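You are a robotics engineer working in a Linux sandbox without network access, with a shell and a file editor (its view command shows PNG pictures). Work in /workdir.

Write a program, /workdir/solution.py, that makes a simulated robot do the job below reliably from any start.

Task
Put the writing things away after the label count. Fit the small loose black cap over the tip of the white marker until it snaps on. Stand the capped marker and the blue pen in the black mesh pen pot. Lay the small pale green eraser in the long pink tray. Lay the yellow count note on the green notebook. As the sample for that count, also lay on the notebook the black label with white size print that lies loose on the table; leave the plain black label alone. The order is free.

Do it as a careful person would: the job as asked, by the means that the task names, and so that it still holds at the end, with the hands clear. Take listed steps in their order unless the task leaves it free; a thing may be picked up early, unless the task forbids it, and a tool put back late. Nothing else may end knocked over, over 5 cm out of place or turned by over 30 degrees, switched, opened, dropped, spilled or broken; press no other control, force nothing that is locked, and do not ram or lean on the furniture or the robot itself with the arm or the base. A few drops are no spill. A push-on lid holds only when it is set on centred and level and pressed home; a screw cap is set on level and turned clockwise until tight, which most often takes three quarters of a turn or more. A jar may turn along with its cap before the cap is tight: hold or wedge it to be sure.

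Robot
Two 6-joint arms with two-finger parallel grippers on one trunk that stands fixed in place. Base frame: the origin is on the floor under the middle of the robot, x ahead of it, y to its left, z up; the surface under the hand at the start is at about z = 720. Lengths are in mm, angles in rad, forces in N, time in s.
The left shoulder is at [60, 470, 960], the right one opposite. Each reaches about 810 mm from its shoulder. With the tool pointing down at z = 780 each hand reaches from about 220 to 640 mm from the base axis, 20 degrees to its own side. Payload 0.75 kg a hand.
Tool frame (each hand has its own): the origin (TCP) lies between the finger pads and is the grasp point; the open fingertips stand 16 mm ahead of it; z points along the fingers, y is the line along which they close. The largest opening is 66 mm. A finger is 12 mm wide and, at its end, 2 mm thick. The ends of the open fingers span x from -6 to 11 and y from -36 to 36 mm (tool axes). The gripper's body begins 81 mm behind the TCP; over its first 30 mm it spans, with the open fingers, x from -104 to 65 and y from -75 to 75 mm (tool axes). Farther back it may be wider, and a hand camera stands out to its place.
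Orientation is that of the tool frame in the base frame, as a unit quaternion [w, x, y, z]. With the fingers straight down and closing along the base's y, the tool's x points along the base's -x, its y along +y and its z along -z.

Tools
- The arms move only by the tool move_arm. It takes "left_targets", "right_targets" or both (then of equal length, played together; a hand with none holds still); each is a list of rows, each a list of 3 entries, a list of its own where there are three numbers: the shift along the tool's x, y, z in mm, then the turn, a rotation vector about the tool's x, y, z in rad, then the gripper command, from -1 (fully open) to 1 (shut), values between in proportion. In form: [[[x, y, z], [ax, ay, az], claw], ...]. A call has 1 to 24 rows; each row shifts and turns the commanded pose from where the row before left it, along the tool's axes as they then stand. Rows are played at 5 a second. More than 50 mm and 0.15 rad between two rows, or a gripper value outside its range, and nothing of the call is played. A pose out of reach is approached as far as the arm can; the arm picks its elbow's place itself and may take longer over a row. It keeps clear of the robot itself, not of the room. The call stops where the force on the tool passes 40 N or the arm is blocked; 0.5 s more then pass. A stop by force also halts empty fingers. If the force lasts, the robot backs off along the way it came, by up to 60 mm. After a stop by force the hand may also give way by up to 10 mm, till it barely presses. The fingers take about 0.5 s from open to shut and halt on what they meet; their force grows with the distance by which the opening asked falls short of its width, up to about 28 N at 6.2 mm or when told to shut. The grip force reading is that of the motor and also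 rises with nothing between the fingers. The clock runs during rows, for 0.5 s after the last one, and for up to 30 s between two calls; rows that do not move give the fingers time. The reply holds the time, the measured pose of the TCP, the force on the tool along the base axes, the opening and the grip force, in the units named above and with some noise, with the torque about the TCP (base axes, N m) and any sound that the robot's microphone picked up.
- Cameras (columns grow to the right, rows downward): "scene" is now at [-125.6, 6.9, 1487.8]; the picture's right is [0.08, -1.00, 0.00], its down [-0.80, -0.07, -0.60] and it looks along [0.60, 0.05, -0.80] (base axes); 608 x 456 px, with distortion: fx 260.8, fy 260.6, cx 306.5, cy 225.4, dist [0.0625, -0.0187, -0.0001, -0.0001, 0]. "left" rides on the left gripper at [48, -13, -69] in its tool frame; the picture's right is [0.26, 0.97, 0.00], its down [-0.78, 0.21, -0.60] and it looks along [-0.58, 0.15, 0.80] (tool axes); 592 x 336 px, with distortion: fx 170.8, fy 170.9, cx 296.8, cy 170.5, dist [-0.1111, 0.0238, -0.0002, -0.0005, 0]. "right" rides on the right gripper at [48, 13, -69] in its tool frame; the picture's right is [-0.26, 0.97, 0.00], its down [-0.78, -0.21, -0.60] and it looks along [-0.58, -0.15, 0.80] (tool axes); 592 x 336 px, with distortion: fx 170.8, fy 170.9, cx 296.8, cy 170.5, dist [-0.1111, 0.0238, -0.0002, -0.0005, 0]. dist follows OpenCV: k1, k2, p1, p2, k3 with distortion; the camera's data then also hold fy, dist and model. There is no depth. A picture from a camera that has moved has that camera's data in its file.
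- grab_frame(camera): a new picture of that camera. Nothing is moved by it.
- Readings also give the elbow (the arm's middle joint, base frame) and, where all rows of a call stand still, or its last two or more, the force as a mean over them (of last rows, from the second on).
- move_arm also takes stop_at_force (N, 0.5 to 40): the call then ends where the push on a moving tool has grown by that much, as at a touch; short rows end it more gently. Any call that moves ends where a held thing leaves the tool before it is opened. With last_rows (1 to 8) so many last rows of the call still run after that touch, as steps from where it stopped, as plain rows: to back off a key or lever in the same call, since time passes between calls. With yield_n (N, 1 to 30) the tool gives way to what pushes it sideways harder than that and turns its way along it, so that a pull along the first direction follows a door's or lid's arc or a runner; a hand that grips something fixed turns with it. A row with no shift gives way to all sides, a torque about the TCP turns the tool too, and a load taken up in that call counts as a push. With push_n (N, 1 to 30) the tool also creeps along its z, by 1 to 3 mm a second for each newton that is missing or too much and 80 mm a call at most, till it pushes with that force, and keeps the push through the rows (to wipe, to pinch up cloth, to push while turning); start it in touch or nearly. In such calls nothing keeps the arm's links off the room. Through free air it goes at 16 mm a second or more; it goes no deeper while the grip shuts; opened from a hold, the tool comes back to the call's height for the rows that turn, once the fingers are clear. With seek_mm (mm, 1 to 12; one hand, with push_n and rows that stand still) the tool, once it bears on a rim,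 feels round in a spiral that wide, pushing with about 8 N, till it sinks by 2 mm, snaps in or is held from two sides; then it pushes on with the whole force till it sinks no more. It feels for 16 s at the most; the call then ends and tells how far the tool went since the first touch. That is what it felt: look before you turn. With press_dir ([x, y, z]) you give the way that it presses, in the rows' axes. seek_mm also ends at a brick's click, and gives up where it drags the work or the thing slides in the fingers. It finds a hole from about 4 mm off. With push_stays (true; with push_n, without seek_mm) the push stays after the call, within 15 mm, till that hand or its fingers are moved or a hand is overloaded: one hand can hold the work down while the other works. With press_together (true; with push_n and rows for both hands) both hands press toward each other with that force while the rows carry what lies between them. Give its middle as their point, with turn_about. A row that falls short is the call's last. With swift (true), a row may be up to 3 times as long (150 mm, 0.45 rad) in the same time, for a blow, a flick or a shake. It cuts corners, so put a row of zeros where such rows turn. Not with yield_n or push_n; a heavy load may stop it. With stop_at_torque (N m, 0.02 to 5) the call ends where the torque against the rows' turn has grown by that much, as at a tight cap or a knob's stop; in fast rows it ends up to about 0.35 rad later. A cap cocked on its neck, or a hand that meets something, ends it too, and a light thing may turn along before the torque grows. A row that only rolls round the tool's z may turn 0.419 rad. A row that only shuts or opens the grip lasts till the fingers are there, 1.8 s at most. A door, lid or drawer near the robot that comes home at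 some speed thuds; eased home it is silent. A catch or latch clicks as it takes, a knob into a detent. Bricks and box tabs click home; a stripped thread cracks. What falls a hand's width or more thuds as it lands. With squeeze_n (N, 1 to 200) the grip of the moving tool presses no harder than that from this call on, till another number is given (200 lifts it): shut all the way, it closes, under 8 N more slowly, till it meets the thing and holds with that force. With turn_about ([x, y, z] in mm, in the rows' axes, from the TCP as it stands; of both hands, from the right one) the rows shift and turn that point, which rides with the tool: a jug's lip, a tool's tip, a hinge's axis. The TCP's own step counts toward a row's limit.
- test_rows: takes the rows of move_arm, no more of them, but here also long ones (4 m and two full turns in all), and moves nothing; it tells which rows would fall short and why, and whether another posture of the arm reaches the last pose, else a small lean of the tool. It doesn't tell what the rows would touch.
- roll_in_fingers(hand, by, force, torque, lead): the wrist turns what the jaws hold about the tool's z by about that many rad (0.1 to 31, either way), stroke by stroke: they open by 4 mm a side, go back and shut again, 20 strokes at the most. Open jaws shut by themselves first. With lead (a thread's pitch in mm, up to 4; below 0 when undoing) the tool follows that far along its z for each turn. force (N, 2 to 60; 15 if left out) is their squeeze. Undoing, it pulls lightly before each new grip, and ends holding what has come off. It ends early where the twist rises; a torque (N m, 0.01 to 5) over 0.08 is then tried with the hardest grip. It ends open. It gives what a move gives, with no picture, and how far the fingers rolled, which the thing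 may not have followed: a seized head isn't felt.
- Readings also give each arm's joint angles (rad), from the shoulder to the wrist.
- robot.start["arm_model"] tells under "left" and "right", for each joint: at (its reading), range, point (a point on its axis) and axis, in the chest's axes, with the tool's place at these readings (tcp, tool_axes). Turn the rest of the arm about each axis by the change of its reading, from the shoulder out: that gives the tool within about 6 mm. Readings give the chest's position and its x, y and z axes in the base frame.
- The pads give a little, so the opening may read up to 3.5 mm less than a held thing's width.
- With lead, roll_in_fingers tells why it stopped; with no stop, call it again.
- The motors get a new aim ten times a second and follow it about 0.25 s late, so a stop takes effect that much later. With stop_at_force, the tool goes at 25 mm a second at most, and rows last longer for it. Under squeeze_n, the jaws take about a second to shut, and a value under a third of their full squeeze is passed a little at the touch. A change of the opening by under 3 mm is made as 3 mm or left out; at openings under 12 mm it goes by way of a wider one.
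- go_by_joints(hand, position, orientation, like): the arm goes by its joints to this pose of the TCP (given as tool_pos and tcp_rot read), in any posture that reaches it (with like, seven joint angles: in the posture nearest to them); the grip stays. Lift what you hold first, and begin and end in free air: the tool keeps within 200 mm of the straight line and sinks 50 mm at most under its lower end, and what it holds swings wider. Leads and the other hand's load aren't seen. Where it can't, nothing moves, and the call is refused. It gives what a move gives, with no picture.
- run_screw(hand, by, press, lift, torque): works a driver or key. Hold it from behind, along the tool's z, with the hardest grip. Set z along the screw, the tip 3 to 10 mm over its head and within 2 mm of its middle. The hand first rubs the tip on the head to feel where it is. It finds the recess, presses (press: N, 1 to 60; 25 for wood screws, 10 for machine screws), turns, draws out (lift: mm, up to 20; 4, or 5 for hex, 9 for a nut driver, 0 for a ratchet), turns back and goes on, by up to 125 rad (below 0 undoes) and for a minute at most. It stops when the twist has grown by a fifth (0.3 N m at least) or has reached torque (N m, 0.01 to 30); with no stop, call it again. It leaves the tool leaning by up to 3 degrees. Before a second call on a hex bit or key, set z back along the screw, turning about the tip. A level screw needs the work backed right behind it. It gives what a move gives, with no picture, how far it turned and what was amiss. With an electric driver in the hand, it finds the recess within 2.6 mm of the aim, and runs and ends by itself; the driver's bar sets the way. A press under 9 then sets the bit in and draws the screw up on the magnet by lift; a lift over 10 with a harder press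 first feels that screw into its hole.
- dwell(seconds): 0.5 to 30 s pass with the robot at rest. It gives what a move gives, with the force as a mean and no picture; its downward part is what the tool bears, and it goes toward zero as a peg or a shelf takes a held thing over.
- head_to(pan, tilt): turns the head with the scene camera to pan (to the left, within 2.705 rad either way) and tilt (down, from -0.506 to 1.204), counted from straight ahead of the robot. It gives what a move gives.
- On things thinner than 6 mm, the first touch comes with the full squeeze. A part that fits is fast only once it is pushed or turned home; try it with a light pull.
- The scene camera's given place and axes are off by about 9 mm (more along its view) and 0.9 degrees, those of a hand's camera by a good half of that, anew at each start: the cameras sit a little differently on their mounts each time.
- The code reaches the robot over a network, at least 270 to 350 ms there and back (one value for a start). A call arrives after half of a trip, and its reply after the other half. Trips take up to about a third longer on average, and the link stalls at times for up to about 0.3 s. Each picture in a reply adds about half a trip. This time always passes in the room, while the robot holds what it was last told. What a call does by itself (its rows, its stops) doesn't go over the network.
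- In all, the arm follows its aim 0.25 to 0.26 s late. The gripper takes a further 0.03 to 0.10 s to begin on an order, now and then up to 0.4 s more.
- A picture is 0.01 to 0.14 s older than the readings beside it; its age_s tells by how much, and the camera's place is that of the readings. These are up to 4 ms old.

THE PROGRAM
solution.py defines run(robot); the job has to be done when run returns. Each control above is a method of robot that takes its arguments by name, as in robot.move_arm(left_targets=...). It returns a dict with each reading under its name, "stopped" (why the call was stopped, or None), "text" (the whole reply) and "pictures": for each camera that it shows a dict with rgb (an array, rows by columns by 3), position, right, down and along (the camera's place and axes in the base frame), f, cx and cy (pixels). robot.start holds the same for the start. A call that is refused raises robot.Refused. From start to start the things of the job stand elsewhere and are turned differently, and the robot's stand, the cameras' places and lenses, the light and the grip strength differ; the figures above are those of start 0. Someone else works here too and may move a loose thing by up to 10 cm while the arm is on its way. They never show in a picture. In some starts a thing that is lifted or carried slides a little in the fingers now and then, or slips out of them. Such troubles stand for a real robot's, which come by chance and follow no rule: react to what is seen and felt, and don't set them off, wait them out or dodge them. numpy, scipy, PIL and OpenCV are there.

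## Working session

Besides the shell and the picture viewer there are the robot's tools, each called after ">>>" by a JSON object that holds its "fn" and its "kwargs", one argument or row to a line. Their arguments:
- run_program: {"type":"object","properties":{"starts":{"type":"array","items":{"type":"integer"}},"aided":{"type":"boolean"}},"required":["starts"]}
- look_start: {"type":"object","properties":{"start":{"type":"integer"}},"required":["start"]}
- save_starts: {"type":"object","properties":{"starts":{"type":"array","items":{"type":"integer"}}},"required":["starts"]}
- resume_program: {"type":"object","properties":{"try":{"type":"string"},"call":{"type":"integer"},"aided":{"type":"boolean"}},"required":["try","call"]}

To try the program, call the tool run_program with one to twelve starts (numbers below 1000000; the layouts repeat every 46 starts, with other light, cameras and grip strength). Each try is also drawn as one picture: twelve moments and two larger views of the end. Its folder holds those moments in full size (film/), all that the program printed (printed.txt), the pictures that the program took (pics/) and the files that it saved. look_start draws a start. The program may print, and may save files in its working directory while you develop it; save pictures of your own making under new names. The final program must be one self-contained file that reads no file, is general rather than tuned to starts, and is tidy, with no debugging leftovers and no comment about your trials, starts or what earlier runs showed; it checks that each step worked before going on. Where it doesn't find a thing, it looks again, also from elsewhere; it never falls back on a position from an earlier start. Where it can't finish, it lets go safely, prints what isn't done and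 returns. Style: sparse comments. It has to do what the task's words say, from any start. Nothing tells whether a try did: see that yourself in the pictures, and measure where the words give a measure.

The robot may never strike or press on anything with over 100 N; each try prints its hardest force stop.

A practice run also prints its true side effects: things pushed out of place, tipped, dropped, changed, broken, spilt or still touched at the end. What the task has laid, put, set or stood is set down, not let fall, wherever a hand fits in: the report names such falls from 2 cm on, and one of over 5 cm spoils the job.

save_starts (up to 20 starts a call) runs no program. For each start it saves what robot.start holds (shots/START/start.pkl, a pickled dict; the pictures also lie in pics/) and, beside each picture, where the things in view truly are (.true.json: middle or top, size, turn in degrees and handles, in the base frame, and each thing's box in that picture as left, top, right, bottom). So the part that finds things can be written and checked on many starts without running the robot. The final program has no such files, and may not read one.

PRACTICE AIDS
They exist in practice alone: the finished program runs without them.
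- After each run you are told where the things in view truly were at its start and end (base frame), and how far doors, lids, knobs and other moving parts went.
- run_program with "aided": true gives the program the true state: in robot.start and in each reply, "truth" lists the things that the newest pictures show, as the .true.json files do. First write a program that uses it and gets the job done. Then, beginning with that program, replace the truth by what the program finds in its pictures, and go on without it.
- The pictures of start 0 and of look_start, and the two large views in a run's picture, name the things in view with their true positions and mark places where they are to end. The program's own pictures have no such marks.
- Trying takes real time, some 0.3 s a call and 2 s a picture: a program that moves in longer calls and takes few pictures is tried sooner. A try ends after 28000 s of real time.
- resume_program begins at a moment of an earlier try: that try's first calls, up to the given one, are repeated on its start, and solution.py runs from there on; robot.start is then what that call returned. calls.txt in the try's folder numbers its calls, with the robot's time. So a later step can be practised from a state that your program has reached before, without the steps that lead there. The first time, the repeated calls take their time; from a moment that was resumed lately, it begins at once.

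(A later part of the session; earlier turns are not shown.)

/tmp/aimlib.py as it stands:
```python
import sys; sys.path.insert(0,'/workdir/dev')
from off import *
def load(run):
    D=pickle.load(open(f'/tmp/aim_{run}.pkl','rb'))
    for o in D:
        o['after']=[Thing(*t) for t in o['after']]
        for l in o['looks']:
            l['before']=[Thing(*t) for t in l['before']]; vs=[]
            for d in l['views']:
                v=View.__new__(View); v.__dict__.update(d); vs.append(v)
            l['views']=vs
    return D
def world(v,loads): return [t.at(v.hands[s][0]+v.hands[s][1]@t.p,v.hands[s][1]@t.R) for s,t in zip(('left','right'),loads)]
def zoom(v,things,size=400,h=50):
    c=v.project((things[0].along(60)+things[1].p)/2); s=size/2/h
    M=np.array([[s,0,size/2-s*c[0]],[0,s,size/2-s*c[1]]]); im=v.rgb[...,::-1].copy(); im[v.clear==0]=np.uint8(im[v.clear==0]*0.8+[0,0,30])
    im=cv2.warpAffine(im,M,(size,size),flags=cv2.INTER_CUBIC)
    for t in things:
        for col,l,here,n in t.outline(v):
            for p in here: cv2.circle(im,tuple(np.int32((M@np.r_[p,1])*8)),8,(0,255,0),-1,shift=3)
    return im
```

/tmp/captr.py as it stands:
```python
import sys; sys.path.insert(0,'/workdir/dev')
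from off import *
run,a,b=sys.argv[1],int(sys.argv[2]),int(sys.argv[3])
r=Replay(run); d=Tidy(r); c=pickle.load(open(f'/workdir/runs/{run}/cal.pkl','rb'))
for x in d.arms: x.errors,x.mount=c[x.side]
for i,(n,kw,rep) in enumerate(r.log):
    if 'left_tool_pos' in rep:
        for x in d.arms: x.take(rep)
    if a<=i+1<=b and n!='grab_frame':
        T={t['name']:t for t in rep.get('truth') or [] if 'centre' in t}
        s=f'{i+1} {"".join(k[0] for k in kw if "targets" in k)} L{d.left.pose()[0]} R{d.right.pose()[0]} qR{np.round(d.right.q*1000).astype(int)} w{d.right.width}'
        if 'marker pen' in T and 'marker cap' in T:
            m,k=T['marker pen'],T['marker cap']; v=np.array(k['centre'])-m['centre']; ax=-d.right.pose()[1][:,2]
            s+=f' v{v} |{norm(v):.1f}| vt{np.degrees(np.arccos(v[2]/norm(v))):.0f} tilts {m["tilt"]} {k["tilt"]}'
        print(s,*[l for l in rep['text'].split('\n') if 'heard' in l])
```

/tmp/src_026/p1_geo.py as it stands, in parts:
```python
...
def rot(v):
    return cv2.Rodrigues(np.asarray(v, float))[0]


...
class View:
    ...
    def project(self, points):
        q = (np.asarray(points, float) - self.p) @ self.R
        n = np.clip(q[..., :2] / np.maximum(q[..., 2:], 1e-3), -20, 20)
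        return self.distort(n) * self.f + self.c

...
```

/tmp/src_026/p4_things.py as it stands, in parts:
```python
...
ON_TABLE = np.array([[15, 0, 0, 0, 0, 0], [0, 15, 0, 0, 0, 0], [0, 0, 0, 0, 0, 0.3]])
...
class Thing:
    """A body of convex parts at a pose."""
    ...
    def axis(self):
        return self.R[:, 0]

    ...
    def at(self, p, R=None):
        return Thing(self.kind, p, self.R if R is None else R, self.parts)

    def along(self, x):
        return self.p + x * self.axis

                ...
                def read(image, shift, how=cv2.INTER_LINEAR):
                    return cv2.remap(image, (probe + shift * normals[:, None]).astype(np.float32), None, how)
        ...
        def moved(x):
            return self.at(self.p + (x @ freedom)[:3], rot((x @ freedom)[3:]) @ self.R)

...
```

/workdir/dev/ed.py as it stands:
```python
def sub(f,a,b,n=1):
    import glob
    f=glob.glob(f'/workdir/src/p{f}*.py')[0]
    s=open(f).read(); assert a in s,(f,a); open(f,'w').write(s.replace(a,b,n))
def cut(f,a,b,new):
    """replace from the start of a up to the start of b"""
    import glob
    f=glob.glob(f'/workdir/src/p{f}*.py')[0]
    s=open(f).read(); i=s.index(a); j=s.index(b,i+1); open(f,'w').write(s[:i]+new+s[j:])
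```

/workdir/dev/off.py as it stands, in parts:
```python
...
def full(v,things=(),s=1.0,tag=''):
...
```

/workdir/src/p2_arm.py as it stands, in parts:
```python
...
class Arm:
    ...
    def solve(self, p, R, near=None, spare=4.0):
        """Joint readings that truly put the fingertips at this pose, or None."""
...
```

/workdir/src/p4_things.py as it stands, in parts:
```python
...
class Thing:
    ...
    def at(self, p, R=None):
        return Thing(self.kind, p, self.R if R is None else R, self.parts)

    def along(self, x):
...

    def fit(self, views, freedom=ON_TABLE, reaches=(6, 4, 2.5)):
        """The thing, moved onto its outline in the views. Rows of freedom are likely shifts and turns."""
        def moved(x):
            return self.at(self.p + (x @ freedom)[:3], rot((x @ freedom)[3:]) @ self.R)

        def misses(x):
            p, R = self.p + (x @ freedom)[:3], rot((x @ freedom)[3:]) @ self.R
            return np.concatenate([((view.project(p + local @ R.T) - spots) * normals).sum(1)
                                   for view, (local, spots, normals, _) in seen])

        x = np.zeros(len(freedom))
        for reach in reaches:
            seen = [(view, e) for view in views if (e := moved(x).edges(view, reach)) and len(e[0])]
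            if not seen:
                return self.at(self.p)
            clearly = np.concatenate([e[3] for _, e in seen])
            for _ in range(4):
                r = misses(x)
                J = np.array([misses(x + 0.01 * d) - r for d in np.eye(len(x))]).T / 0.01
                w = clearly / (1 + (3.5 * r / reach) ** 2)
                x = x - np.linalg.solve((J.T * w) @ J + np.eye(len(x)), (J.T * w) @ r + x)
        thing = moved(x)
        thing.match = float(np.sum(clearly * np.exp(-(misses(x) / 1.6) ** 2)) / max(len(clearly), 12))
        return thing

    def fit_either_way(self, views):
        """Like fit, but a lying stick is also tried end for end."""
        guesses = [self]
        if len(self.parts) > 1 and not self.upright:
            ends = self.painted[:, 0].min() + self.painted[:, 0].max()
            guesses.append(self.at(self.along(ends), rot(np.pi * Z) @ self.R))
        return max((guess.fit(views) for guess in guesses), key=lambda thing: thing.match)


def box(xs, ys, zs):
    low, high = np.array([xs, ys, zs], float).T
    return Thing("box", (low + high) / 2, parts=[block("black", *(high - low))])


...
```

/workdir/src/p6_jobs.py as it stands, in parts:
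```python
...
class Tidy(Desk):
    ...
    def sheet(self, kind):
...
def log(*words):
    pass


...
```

View /workdir/dev/v/a.png

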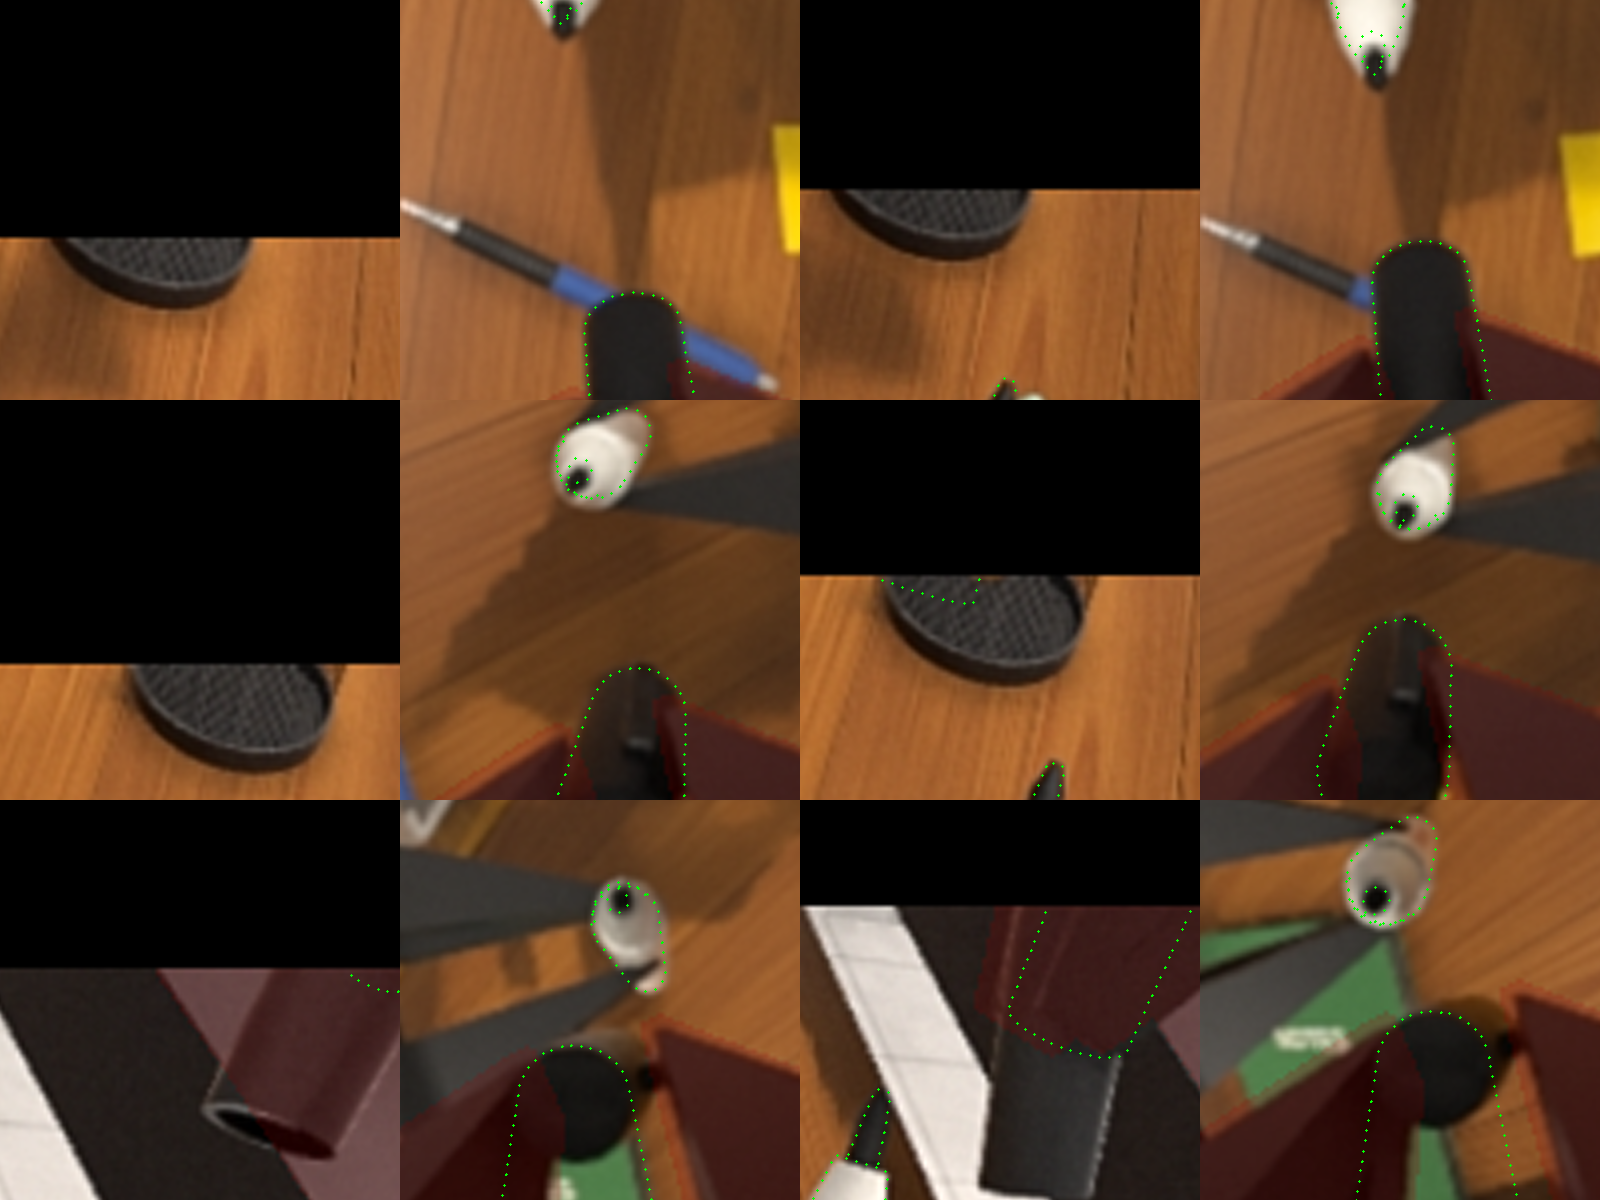

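```bash
cd /workdir; python3 /tmp/captr.py 027_start0 56 72 | cut -c1-220; sed -n 1,40p runs/027_start0/dbg.txt | cut -c1-200; python3 - <<'E'
import pickle,numpy as np
D=pickle.load(open('/workdir/runs/027_start0/log.pkl','rb'))
n,kw,rep=D['log'][70]
print(n,np.round(np.array([r[0]+r[1]+[r[2]] for r in kw['right_targets']]),3)); print(rep['text'][:1500])
print([t for t in rep['truth'] if 'cap' in t['name']])
E
cat > /tmp/a1.py <<'E'
exec(open('/tmp/aimlib.py').read())
D=load('027_start0'); ims=[]
for l in D[0]['looks']:
    for v in l['views']: ims.append(full(v,world(v,D[0]['after']),1.3))
sheet(ims,2)
E
python3 /tmp/a1.py
```

```text
56 r L[237.8 470.6 964.7] R[ 343.1 -179.9  737.9] qR[ 808  824 1413  -24 1336  -77] w34.1 v[  85. -650. -226.] |693.4| vt109 tilts 79 0
57 r L[237.8 470.6 964.6] R[ 342.2 -179.2  737.9] qR[ 808  824 1412  -19 1337  -77] w34.1 v[  85. -650. -226.] |693.4| vt109 tilts 79 0
58 r L[237.7 470.6 964.6] R[ 341.4 -180.1  738.6] qR[ 808  827 1408  -19 1349  -77] w13.2 v[  83. -650. -225.] |692.8| vt109 tilts 79 1
59 r L[237.6 470.6 964.6] R[ 343.3 -177.7  746.9] qR[ 808  808 1408  -17 1354  -75] w13.2 v[  85. -648. -216.] |688.3| vt108 tilts 79 0
60 r L[237.5 470.6 964.7] R[ 342.9 -178.1  768.8] qR[ 809  761 1413  -18 1395  -84] w13.2 v[  85. -648. -194.] |681.7| vt107 tilts 79 0
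61 r L[237.2 470.5 964.6] R[ 240.5 -470.1  964.6] qR[   4 -592 2364   10 1348   -7] w12.0 v[ -22. -938.    1.] |938.3| vt90 tilts 79 27
62 l L[373.2  51.2 819.9] R[ 239.5 -470.2  964. ] qR[   3 -594 2367   10 1348   -7] w12.0 v[-138. -533.  155.] |572.0| vt74 tilts 39 27
64 r L[374.   50.3 820.2] R[373.8 -19.3 919.3] qR[ 635  582 1463 1105 1136  763] w12.0 v[ -3. -76. 115.] |137.9| vt33 tilts 39 35
65 r L[374.1  50.1 820.2] R[395.6  -8.3 875.3] qR[ 629  720 1369 1121 1108  721] w12.0 v[ 19. -65.  71.] |98.1| vt44 tilts 39 35
68 r L[374.2  49.8 820.1] R[390.3  -8.1 866.9] qR[ 634  696 1477 1236 1028  569] w12.0 v[ 14. -65.  62.] |90.9| vt47 tilts 39 38
71 r L[374.2  49.3 819.9] R[377.6 -19.2 902.4] qR[ 626  585 1566 1250 1045  569] w0.0 v[-76.  52. -70.] |115.7| vt127 tilts 39 179 heard: thud
[12|40] pick left marker
[12|40]  !! pick Blocked no room or reach for the left hand
[12|40] pick right marker
[15|0]  refind 1.38 marker [466.7 -50.7 726.7] yaw -0 up 0 m 0.94 true [464.0, -51.0, 727.0]
[20|56]  lowered right p [467.  -50.8 722.5] lean 10 w 30.0 g 0.0 F [-6.9 -5.9  3.7] miss [-0.9 -0.1 -0.9]
[24|62]  holding right True 12.0
[24|62] picked right p [468.6 -49.2 756.6] lean 10 w 12.0 g 27.8 F [ 8.2 10.8 -8. ]
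[24|62] set_down right marker
[31|77] set right p [290.9  -9.5 778.4] lean 10 w 23.0 g 0.1 F [ 4.  10.2 -7.8]
[31|77] pick left marker
[36|0]  refind 0.66 marker [290.9  -9.4 726.7] yaw -0 up 0 m 0.96 true [288.0, -9.0, 727.0]
[43|104]  lowered left p [308.9 -10.  723.3] lean 10 w 30.0 g 0.0 F [-4.9  9.5  1.9] miss [ 0.7 -0.5 -0. ]
[47|111]  holding left True 12.0
[47|111] picked left p [309.1  -9.9 754.2] lean 10 w 12.0 g 27.9 F [  7.5 -14.5  -7.2]
[49|120] pick right cap
[51|0]  refind 1.31 cap [ 342.  -180.7  736.5] yaw 0 up 90 m 0.97 true [339.0, -180.0, 736.0]
[57|135]  lowered right p [ 342.2 -179.2  737.9] lean 24 w 34.1 g 0.0 F [-4.6 -5.   3.8] miss [ 0.2  1.5 -0.1]
[60|140]  holding right True 13.2
[60|140] picked right p [ 342.9 -178.1  768.8] lean 24 w 13.2 g 28.0 F [12.1 13.9 -9.3]
[60|140] LEAN [ 0.4 -0.  -0.9]
[60|140] meet
[63|0]  sight left 0.89 in hand [-15.9   0.4   2. ] [0.944, -0.023, -0.328] marker [372.   62.6 808.7] yaw -88 up 54 m 0.00 true [370.0, 65.0, 807.0]
[67|0] holding left True 12.0
[67|0] sight left 0.83 in hand [-17.3   0.7   4.2] [0.961, -0.008, -0.276] marker [372.4  61.3 806.6] yaw -90 up 51 m 0.00 true [371.0, 64.0, 808.0]
[67|0] holding right True 12.0
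[67|0] sight right 0.83 in hand [4.4 0.1 3.8] [0.39, 0.027, -0.92] cap [391.8  -3.9 876.2] yaw -85 up 55 m 0.00 true [390.0, -1.0, 879.0]
[70|0] holding left True 12.0
[70|0] sight left 0.83 in hand [-17.3   0.9   4.1] [0.962, -0.011, -0.275] marker [372.4  61.1 806.5] yaw -89 up 51 m 0.00 true [371.0, 63.0, 808.0]
[70|0] holding right True 12.0
[70|0] sight right 0.84 in hand [4.3 0.  3.8] [0.401, 0.049, -0.915] cap [386.2  -3.5 867.7] yaw -89 up 53 m 0.00 true [385.0, -1.0, 871.0]
[71|166] STOP right stopped in row 5 (right hand): the held thing left the tool; the commanded pose is now the measured one
[71|166] FAIL the right arm stopped: stopped in row 5 (right hand): the held thing left the tool; the commanded pose is now the measured one
move_arm [[ 5.799e+00  5.560e-01 -7.918e+00 -5.000e-03  6.000e-03  2.000e-03
   1.000e+00]
 [ 7.563e+00  2.280e-01 -5.828e+00 -5.000e-03  4.000e-03 -2.000e-03
   1.000e+00]
 [ 7.587e+00  2.680e-01 -5.798e+00 -5.000e-03  4.000e-03 -2.000e-03
   1.000e+00]
 [ 7.612e+00  3.080e-01 -5.767e+00 -5.000e-03  4.000e-03 -2.000e-03
   1.000e+00]
 [ 0.000e+00  0.000e+00  0.000e+00  0.000e+00  0.000e+00  0.000e+00
   1.000e+00]]
time: 165.9
left_tool_pos: [364.4, 58.3, 827.3]
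left_tcp_rot: [-0.199, -0.649, 0.703, -0.213]
left_force: [1.7, -1.0, 0.1]
left_wrist_torque: [-0.03, 0.24, -0.07]
left_grip_width: 12.0
left_grasp_force: 27.9
left_joint angles: [0.777, 0.524, 0.0, 1.765, 0.826, 0.576, 1.623]
left_elbow: [204.1, 328.8, 1189.9]
right_tool_pos: [385.3, -32.2, 912.6]
right_tcp_rot: [-0.298, 0.283, 0.82, 0.399]
right_force: [-3.6, -2.1, 0.1]
right_wrist_torque: [-0.1, -0.14, -0.13]
right_grip_width: 0.0
right_grasp_force: 21.9
right_joint angles: [0.627, 0.585, 0.0, 1.566, 1.25, 1.045, 0.569]
right_elbow: [233.9, -343.9, 1177.0]
right joints allow a turn about the tool's z of: [2.443, -3.491]
chest position: [-0.2, -0.0, 960.0]
chest axes: [[1.0, 0.0, 0.0], [0.0, 1.0, 0.0], [0.0, 0.0, 1.0]]
head pan, tilt: [0.084, 0.927]
heard: thud
stopped in row 5 (right hand): the held thing left the tool; the commanded pose is now the measured one
[{'name': 'marker cap', 'centre': [295.0, 115.0, 737.0], 'size': [14.0, 16.0, 33.0], 'yaw': -168.0, 'tilt': 179, 'foot_top_z': [720.0, 753.0]}]
```

View /workdir/dev/v/a.png

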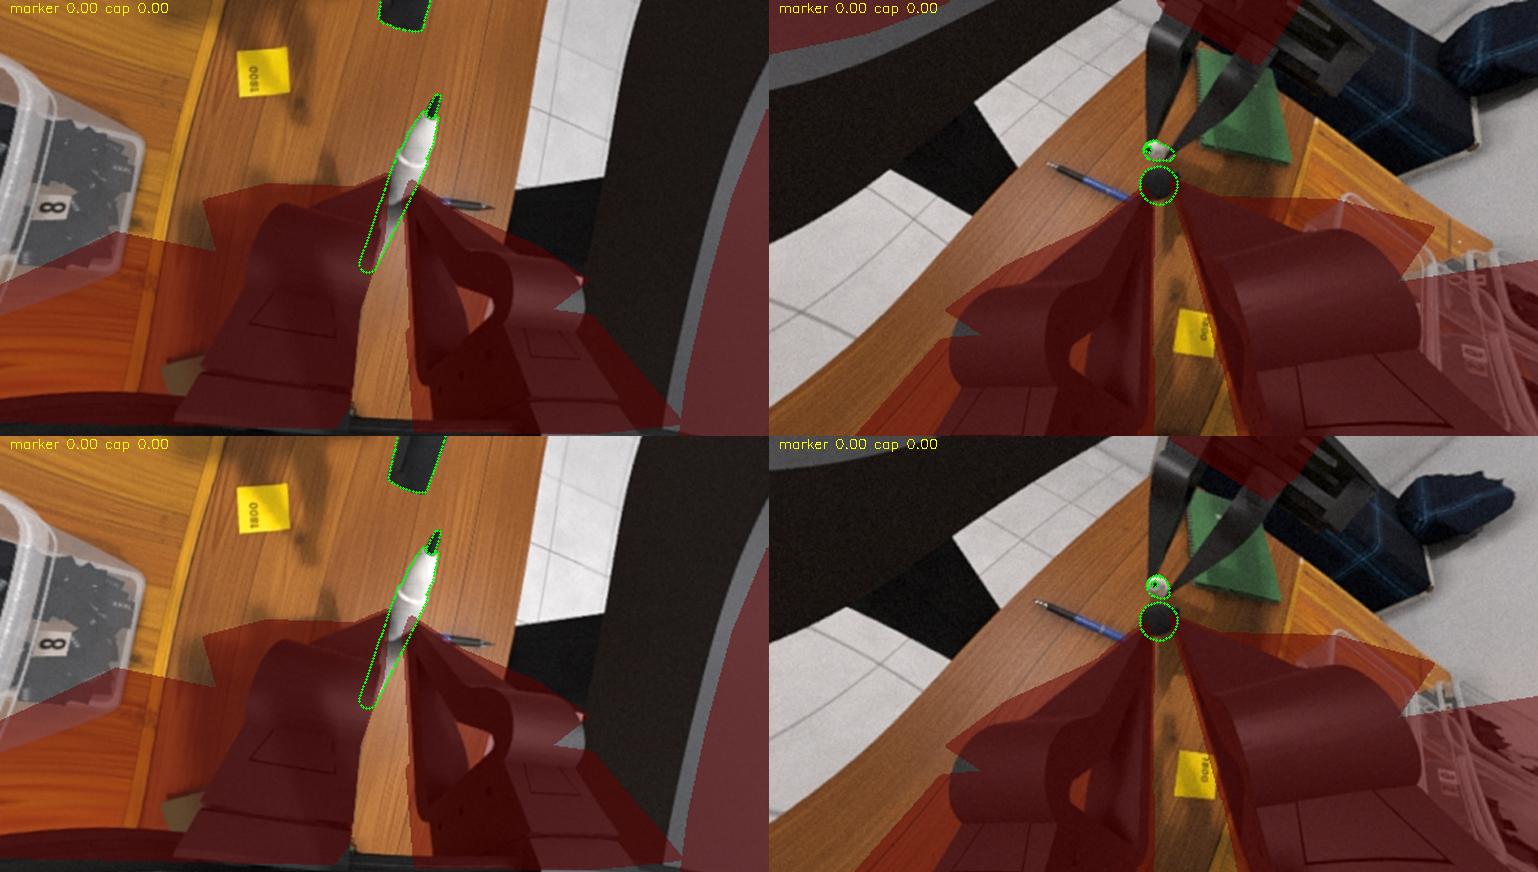

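```bash
cd /workdir; cp -r src /tmp/src_027; cat dev/ed.py; cat > /tmp/e1.py <<'E'
import sys; sys.path.insert(0,'/workdir/dev')
from ed import *
cut(4,'    def fit(self, views, freedom=ON_TABLE','    def fit_either_way','''    def moved(self, step):
        return self.at(self.p + step[:3], rot(step[3:]) @ self.R)

    def fit(self, views, freedom=ON_TABLE, reaches=(6, 4, 2.5)):
        """The thing, moved onto its outline in the views. Rows of freedom are likely shifts and turns."""
        def shown(x):
            return list(zip(views, itertools.repeat(self.moved(x @ freedom))))

        x, match = fit_outlines(shown, len(freedom), reaches)
        thing = self.moved(x @ freedom)
        thing.match = match
        return thing

''')
sub(4,'''        return Thing(self.kind, p, self.R if R is None else R, self.parts)
''','''        thing = copy.copy(self)
        thing.p, thing.R = np.asarray(p, float), self.R if R is None else R
        thing.match = thing.score = 0.0
        return thing
''')
sub(4,'''def box(xs''','''def fit_outlines(shown, count, reaches):
    """Unknowns x, each about 1 in size, that put the things of shown(x) on the edges in their views; and how well."""
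    def misses(x):
        pairs = itertools.compress(shown(x), visible)
        return np.concatenate([((view.project(thing.p + local @ thing.R.T) - spots) * normals).sum(1)
                               for (view, thing), (local, spots, normals, _) in zip(pairs, seen)])

    x = np.zeros(count)
    for reach in reaches:
        edges = [thing.edges(view, reach) for view, thing in shown(x)]
        visible = [bool(found) and len(found[0]) > 0 for found in edges]
        seen = list(itertools.compress(edges, visible))
        if not seen:
            return np.zeros(count), 0.0
        clearly = np.concatenate([found[3] for found in seen])
        for _ in range(4):
            r = misses(x)
            J = np.array([misses(x + 0.01 * d) - r for d in np.eye(count)]).T / 0.01
            w = clearly / (1 + (3.5 * r / reach) ** 2)
            x = x - np.linalg.solve((J.T * w) @ J + np.eye(count), (J.T * w) @ r + x)
    return x, float(np.sum(clearly * np.exp(-(misses(x) / 1.6) ** 2)) / max(len(clearly), 12))


def box(xs''')
E
python3 /tmp/e1.py; cat > /tmp/a2.py <<'E'
exec(open('/tmp/aimlib.py').read())
def play(load):
    grip = load.along((-4 * Z - load.p) @ load.axis)
    return np.array([np.r_[shift, 0, 0, 0] for shift in np.diag((3.0, 0.4, 3.0))]+[np.r_[np.cross(turn, load.p - grip), turn] for turn in np.diag((0.025, 0.12, 0.025))])
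def joint(loads0,views,k=1.0,kc=1.0):
    F=[play(l)*s for l,s in zip(loads0,(k,kc))]
    def loads(x): return [l.moved(x[6*i:6*i+6]@F[i]) for i,l in enumerate(loads0)]
    def shown(x):
        L=loads(x); out=[]
        for v in views:
            for s,l in zip(('left','right'),L):
                p,R=v.hands[s]; sh=0 if s==v.side else 4*x[12:]*(1 if s=='left' else -1)
                out.append((v,l.at(p+R@l.p+sh,R@l.R)))
        return out
    x,m=fit_outlines(shown,15,(9,6,4,2.5))
    return loads(x),4*x[12:],m,shown(x)
def err(l,loads,d=0):
    v=l['views'][0]; m,c=world(v,loads); T=l['truth']; tv=np.array(T['marker cap']['centre'])-T['marker pen']['centre']
    e=tv-(c.p-m.p-d); return e@m.R
if __name__=='__main__':
  ims=[]
  for run in sys.argv[1:]:
    for i,o in enumerate(load(run)):
        views=[v for l in o['looks'] for v in l['views']]; t=time.time()
        L,d,m,sh=joint(o['looks'][0]['before'],views)
        print(run,i,'old',err(o['looks'][-1],o['after']),'new',err(o['looks'][-1],L,d),f'{m:.2f} d',d,'in hand',L[0].p,L[0].axis.round(2).tolist(),L[1].p,L[1].axis.round(2).tolist(),f'{time.time()-t:.1f}s')
        ims+=[zoom(sh[j][0],[sh[j][1],sh[j+1][1]],250) for j in(4,6)]
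  sheet(ims,6)
E
python3 /tmp/a2.py 027_start9 027_start0; python3 -c "
import pickle
D=pickle.load(open('/workdir/runs/027_start0/log.pkl','rb'))
print([t for t in D['log'][68][2]['truth'] if 'marker' in t['name']])"
```

```text
def sub(f,a,b,n=1):
    import glob
    f=glob.glob(f'/workdir/src/p{f}*.py')[0]
    s=open(f).read(); assert a in s,(f,a); open(f,'w').write(s.replace(a,b,n))
def cut(f,a,b,new):
    """replace from the start of a up to the start of b"""
    import glob
    f=glob.glob(f'/workdir/src/p{f}*.py')[0]
    s=open(f).read(); i=s.index(a); j=s.index(b,i+1); open(f,'w').write(s[:i]+new+s[j:])
027_start9 0 old [ 0.  -0.4  1.8] new [0.4 0.8 0.6] 0.74 d [ 0.8 -1.4 -4.9] in hand [-18.   -0.1  -6.4] [1.0, -0.01, -0.04] [-2.  -0.7  2.7] [0.43, -0.02, -0.9] 0.2s
027_start9 1 old [ 0.7 -0.6 -1.3] new [ 0.6 -0.3 -0.9] 0.76 d [ 0.3  0.2 -0.5] in hand [-18.    0.2  -4.3] [1.0, -0.0, 0.04] [-1.1 -0.8  0.9] [0.45, -0.02, -0.89] 0.2s
027_start9 2 old [-15.5   1.2  -3.2] new [ 1.2 -1.4 -2.2] 0.76 d [-1.8 -3.8  0.4] in hand [-17.8   0.   -6. ] [1.0, -0.0, 0.04] [ 0.5 -1.3 -2.1] [0.47, -0.0, -0.88] 0.2s
027_start9 3 old [ 3.5 -1.9  0.9] new [ 7.3 -1.3  0. ] 0.85 d [ 0.7 -3.8  1. ] in hand [-18.3   0.   -4.3] [1.0, -0.0, -0.08] [-1.7  0.   1.9] [0.09, -0.02, -1.0] 0.2s
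027_start9 4 old [ 0.  -1.1  0.4] new [ 5.2 -1.8 -0.2] 0.85 d [ 0.1 -3.  -0.6] in hand [-18.1   0.1  -4.4] [1.0, -0.01, -0.06] [-2.3  0.   2.3] [0.12, -0.03, -0.99] 0.2s
027_start9 5 old [-0.  -0.6 -0.4] new [ 0.8  0.3 -2.1] 0.89 d [-0.  -4.4 -2.2] in hand [-18.2  -0.1  -6.9] [1.0, -0.0, 0.0] [-0.5  0.6 -1. ] [0.18, -0.03, -0.98] 0.2s
027_start9 6 old [ 3.6 -0.2  2.3] new [7.1 1.1 0.9] 0.85 d [ 0.7 -3.4  3.1] in hand [-18.6   0.   -7.2] [0.99, -0.0, 0.11] [-1.8 -0.3  4.2] [-0.35, 0.02, -0.94] 0.2s
027_start9 7 old [ 3.  -1.7  2.4] new [ 7.1 -1.8  2.6] 0.84 d [-1.3 -2.8  3. ] in hand [-18.5   0.   -6.8] [0.99, 0.0, 0.12] [-3.3 -0.5  6. ] [-0.41, 0.02, -0.91] 0.2s
027_start9 8 old [ 3.8 -2.6  1.6] new [ 4.4 -2.8  1.6] 0.82 d [-0.4 -0.7  0.5] in hand [-18.3   0.1  -6.6] [0.99, -0.0, 0.13] [-3.7 -0.5  6. ] [-0.41, 0.02, -0.91] 0.3s
027_start0 0 old [ 0.6 -0.1  1.8] new [1.1 0.3 1.9] 0.84 d [-0.3  0.  -2.4] in hand [-17.1   0.5   2.6] [0.96, -0.01, -0.28] [ 3.7 -0.3  5.4] [0.39, 0.04, -0.92] 0.2s
[{'name': 'marker pen', 'centre': [371.0, 64.0, 808.0], 'size': [14.0, 14.0, 129.0], 'yaw': 169.0, 'tilt': 39, 'foot_top_z': [752.0, 863.0]}, {'name': 'marker cap', 'centre': [385.0, -1.0, 871.0], 'size': [14.0, 16.0, 33.0], 'yaw': 150.0, 'tilt': 38, 'foot_top_z': [851.0, 890.0]}]
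```

View /workdir/dev/v/a.png

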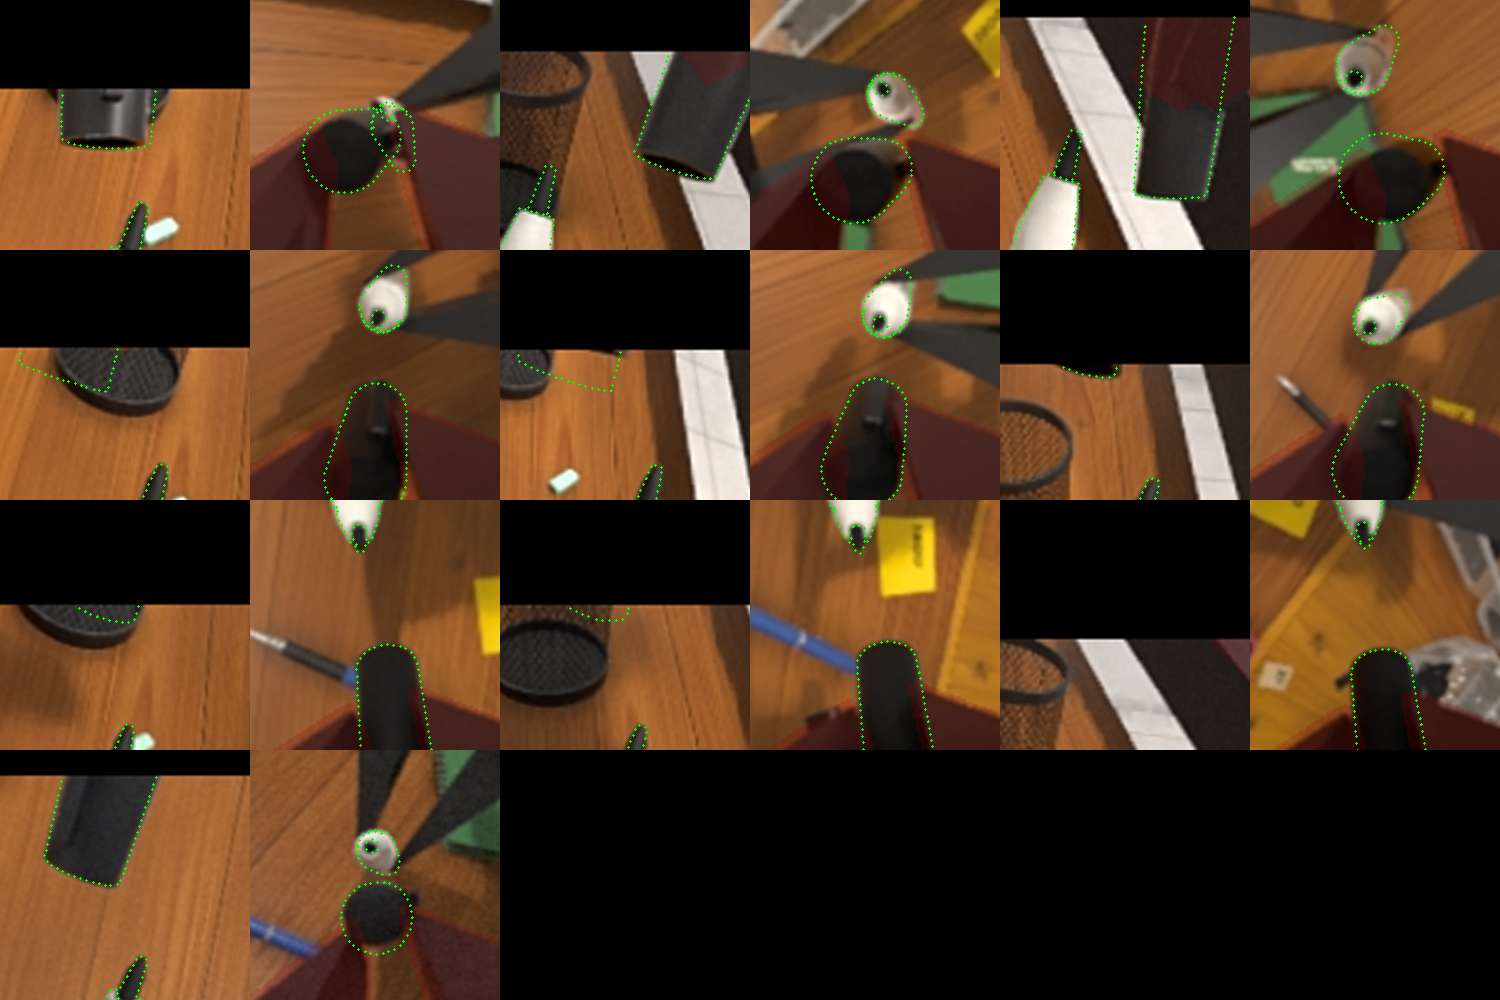

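```bash
cd /workdir; sed -e 's/out.append((v,l.at(p+R@l.p+sh,R@l.R)))/g=1+G*x[15+(s=="left")+2*(v.side=="left")*PER]; out.append((v,l.at(p+R@l.p+sh,R@l.R*[1,g,g])))/; s/4\*x\[12:\]/4*x[12:15]/g; s/shown,15/shown,19/' /tmp/a2.py > /tmp/a3.py; for cfg in "G=0.1;PER=0" "G=0.1;PER=1"; do echo $cfg; (echo $cfg; cat /tmp/a3.py) > /tmp/a4.py; python3 /tmp/a4.py 027_start9 027_start0; done
```

```text
G=0.1;PER=0
027_start9 0 old [ 0.  -0.4  1.8] new [ 0.6 -0.3 -0.1] 0.83 d [ 0.2 -2.4 -2.7] in hand [-18.2  -0.   -5.1] [1.0, -0.0, -0.03] [-1.2 -0.5  1. ] [0.4, -0.02, -0.92] 0.2s
027_start9 1 old [ 0.7 -0.6 -1.3] new [ 0.7  0.2 -1.7] 0.84 d [ 0.7  1.  -1.6] in hand [-18.1   0.1  -4. ] [1.0, 0.0, 0.03] [-2.  -1.3  2.2] [0.41, 0.0, -0.91] 0.3s
027_start9 2 old [-15.5   1.2  -3.2] new [ 1.   0.1 -1.9] 0.82 d [-0.8 -1.9 -0.5] in hand [-18.1   0.   -5.1] [1.0, 0.0, 0.04] [-1.  -1.3 -0.3] [0.41, -0.01, -0.91] 0.3s
027_start9 3 old [ 3.5 -1.9  0.9] new [ 2.  -0.1 -0.3] 0.92 d [ 1.1 -0.8 -0.9] in hand [-18.4   0.1  -3. ] [1.0, 0.0, -0.07] [-0.7  0.2  0.2] [0.06, -0.02, -1.0] 0.2s
027_start9 4 old [ 0.  -1.1  0.4] new [ 0.8 -0.8 -0.1] 0.89 d [ 0.9 -0.1 -1.9] in hand [-18.3   0.2  -2.8] [1.0, -0.0, -0.05] [-1.5  0.1  1. ] [0.08, -0.03, -1.0] 0.2s
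027_start9 5 old [-0.  -0.6 -0.4] new [ 0.4  0.6 -1.4] 0.90 d [ 0.4 -3.  -1.2] in hand [-18.3  -0.1  -5.7] [1.0, -0.0, 0.01] [-0.4  0.5 -1.2] [0.15, -0.02, -0.99] 0.3s
027_start9 6 old [ 3.6 -0.2  2.3] new [ 1.9  2.3 -1.6] 0.87 d [ 1.5 -0.   0.1] in hand [-18.6   0.1  -5.8] [0.99, 0.0, 0.12] [-1.1 -0.1  2.9] [-0.35, 0.01, -0.94] 0.3s
027_start9 7 old [ 3.  -1.7  2.4] new [ 2.9 -0.3  0.9] 0.86 d [ 0.7 -0.6  0.5] in hand [-18.6   0.1  -5.7] [0.99, 0.0, 0.12] [-2.9 -0.4  5.3] [-0.4, 0.02, -0.92] 0.3s
027_start9 8 old [ 3.8 -2.6  1.6] new [ 1.7 -1.1  1.5] 0.86 d [ 1.3  1.3 -0.5] in hand [-18.4   0.2  -5. ] [0.99, 0.0, 0.13] [-3.1 -0.4  5.1] [-0.42, 0.01, -0.91] 0.2s
027_start0 0 old [ 0.6 -0.1  1.8] new [1.  0.6 1. ] 0.86 d [-0.7  0.8 -4.3] in hand [-17.1   0.2   2.4] [0.96, -0.01, -0.28] [ 3.6 -0.2  7.4] [0.39, 0.02, -0.92] 0.2s
G=0.1;PER=1
027_start9 0 old [ 0.  -0.4  1.8] new [ 0.  -0.5  3.4] 0.85 d [0.3 0.2 1.4] in hand [-18.2   0.1  -3.9] [1.0, 0.0, -0.01] [-0.3 -0.3 -0.4] [0.4, -0.01, -0.92] 0.2s
027_start9 1 old [ 0.7 -0.6 -1.3] new [0.1 1.  0.8] 0.78 d [1.5 2.6 0.3] in hand [-18.1   0.1  -3.9] [1.0, 0.0, 0.04] [-1.6 -1.1  1.3] [0.42, 0.0, -0.91] 0.3s
027_start9 2 old [-15.5   1.2  -3.2] new [ 0.4 -0.3 -1.3] 0.83 d [-0.8 -1.8  0.7] in hand [-18.1   0.1  -4.5] [1.0, 0.0, 0.05] [-0.5 -0.9 -1.8] [0.44, 0.01, -0.9] 0.2s
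027_start9 3 old [ 3.5 -1.9  0.9] new [ 1.7  0.  -0.3] 0.90 d [ 1.1 -0.8 -0.8] in hand [-18.4   0.1  -2.9] [1.0, 0.0, -0.07] [-0.5  0.2 -0. ] [0.06, -0.02, -1.0] 0.2s
027_start9 4 old [ 0.  -1.1  0.4] new [ 3.  -1.1  0.1] 0.84 d [ 0.9 -0.8 -0.2] in hand [-18.3   0.2  -2.6] [1.0, -0.0, -0.05] [-1.8  0.1  1.3] [0.09, -0.03, -1.0] 0.2s
027_start9 5 old [-0.  -0.6 -0.4] new [ 0.5  0.5 -1.4] 0.90 d [ 0.5 -2.9 -1.6] in hand [-18.3  -0.   -5.8] [1.0, -0.0, 0.01] [-0.6  0.4 -0.8] [0.16, -0.03, -0.99] 0.2s
027_start9 6 old [ 3.6 -0.2  2.3] new [ 3.6  2.2 -0.9] 0.87 d [ 1.3 -0.8  1.8] in hand [-18.6   0.1  -5.7] [0.99, 0.0, 0.12] [-1.1 -0.1  2.9] [-0.35, 0.01, -0.94] 0.3s
027_start9 7 old [ 3.  -1.7  2.4] new [ 3.8 -0.4  1.3] 0.86 d [ 0.2 -0.9  1.5] in hand [-18.6   0.1  -5.6] [0.99, 0.0, 0.12] [-2.8 -0.4  5.2] [-0.4, 0.02, -0.92] 0.3s
027_start9 8 old [ 3.8 -2.6  1.6] new [ 2.4 -1.2  1.6] 0.86 d [1.1 1.2 0.3] in hand [-18.4   0.2  -4.8] [0.99, 0.0, 0.13] [-3.1 -0.4  5.1] [-0.42, 0.01, -0.91] 0.3s
027_start0 0 old [ 0.6 -0.1  1.8] new [0.6 0.6 1.2] 0.89 d [-0.4 -0.2 -0.9] in hand [-17.3   0.5   3.6] [0.96, -0.01, -0.28] [ 4.8 -0.   4.5] [0.4, 0.01, -0.92] 0.2s
```

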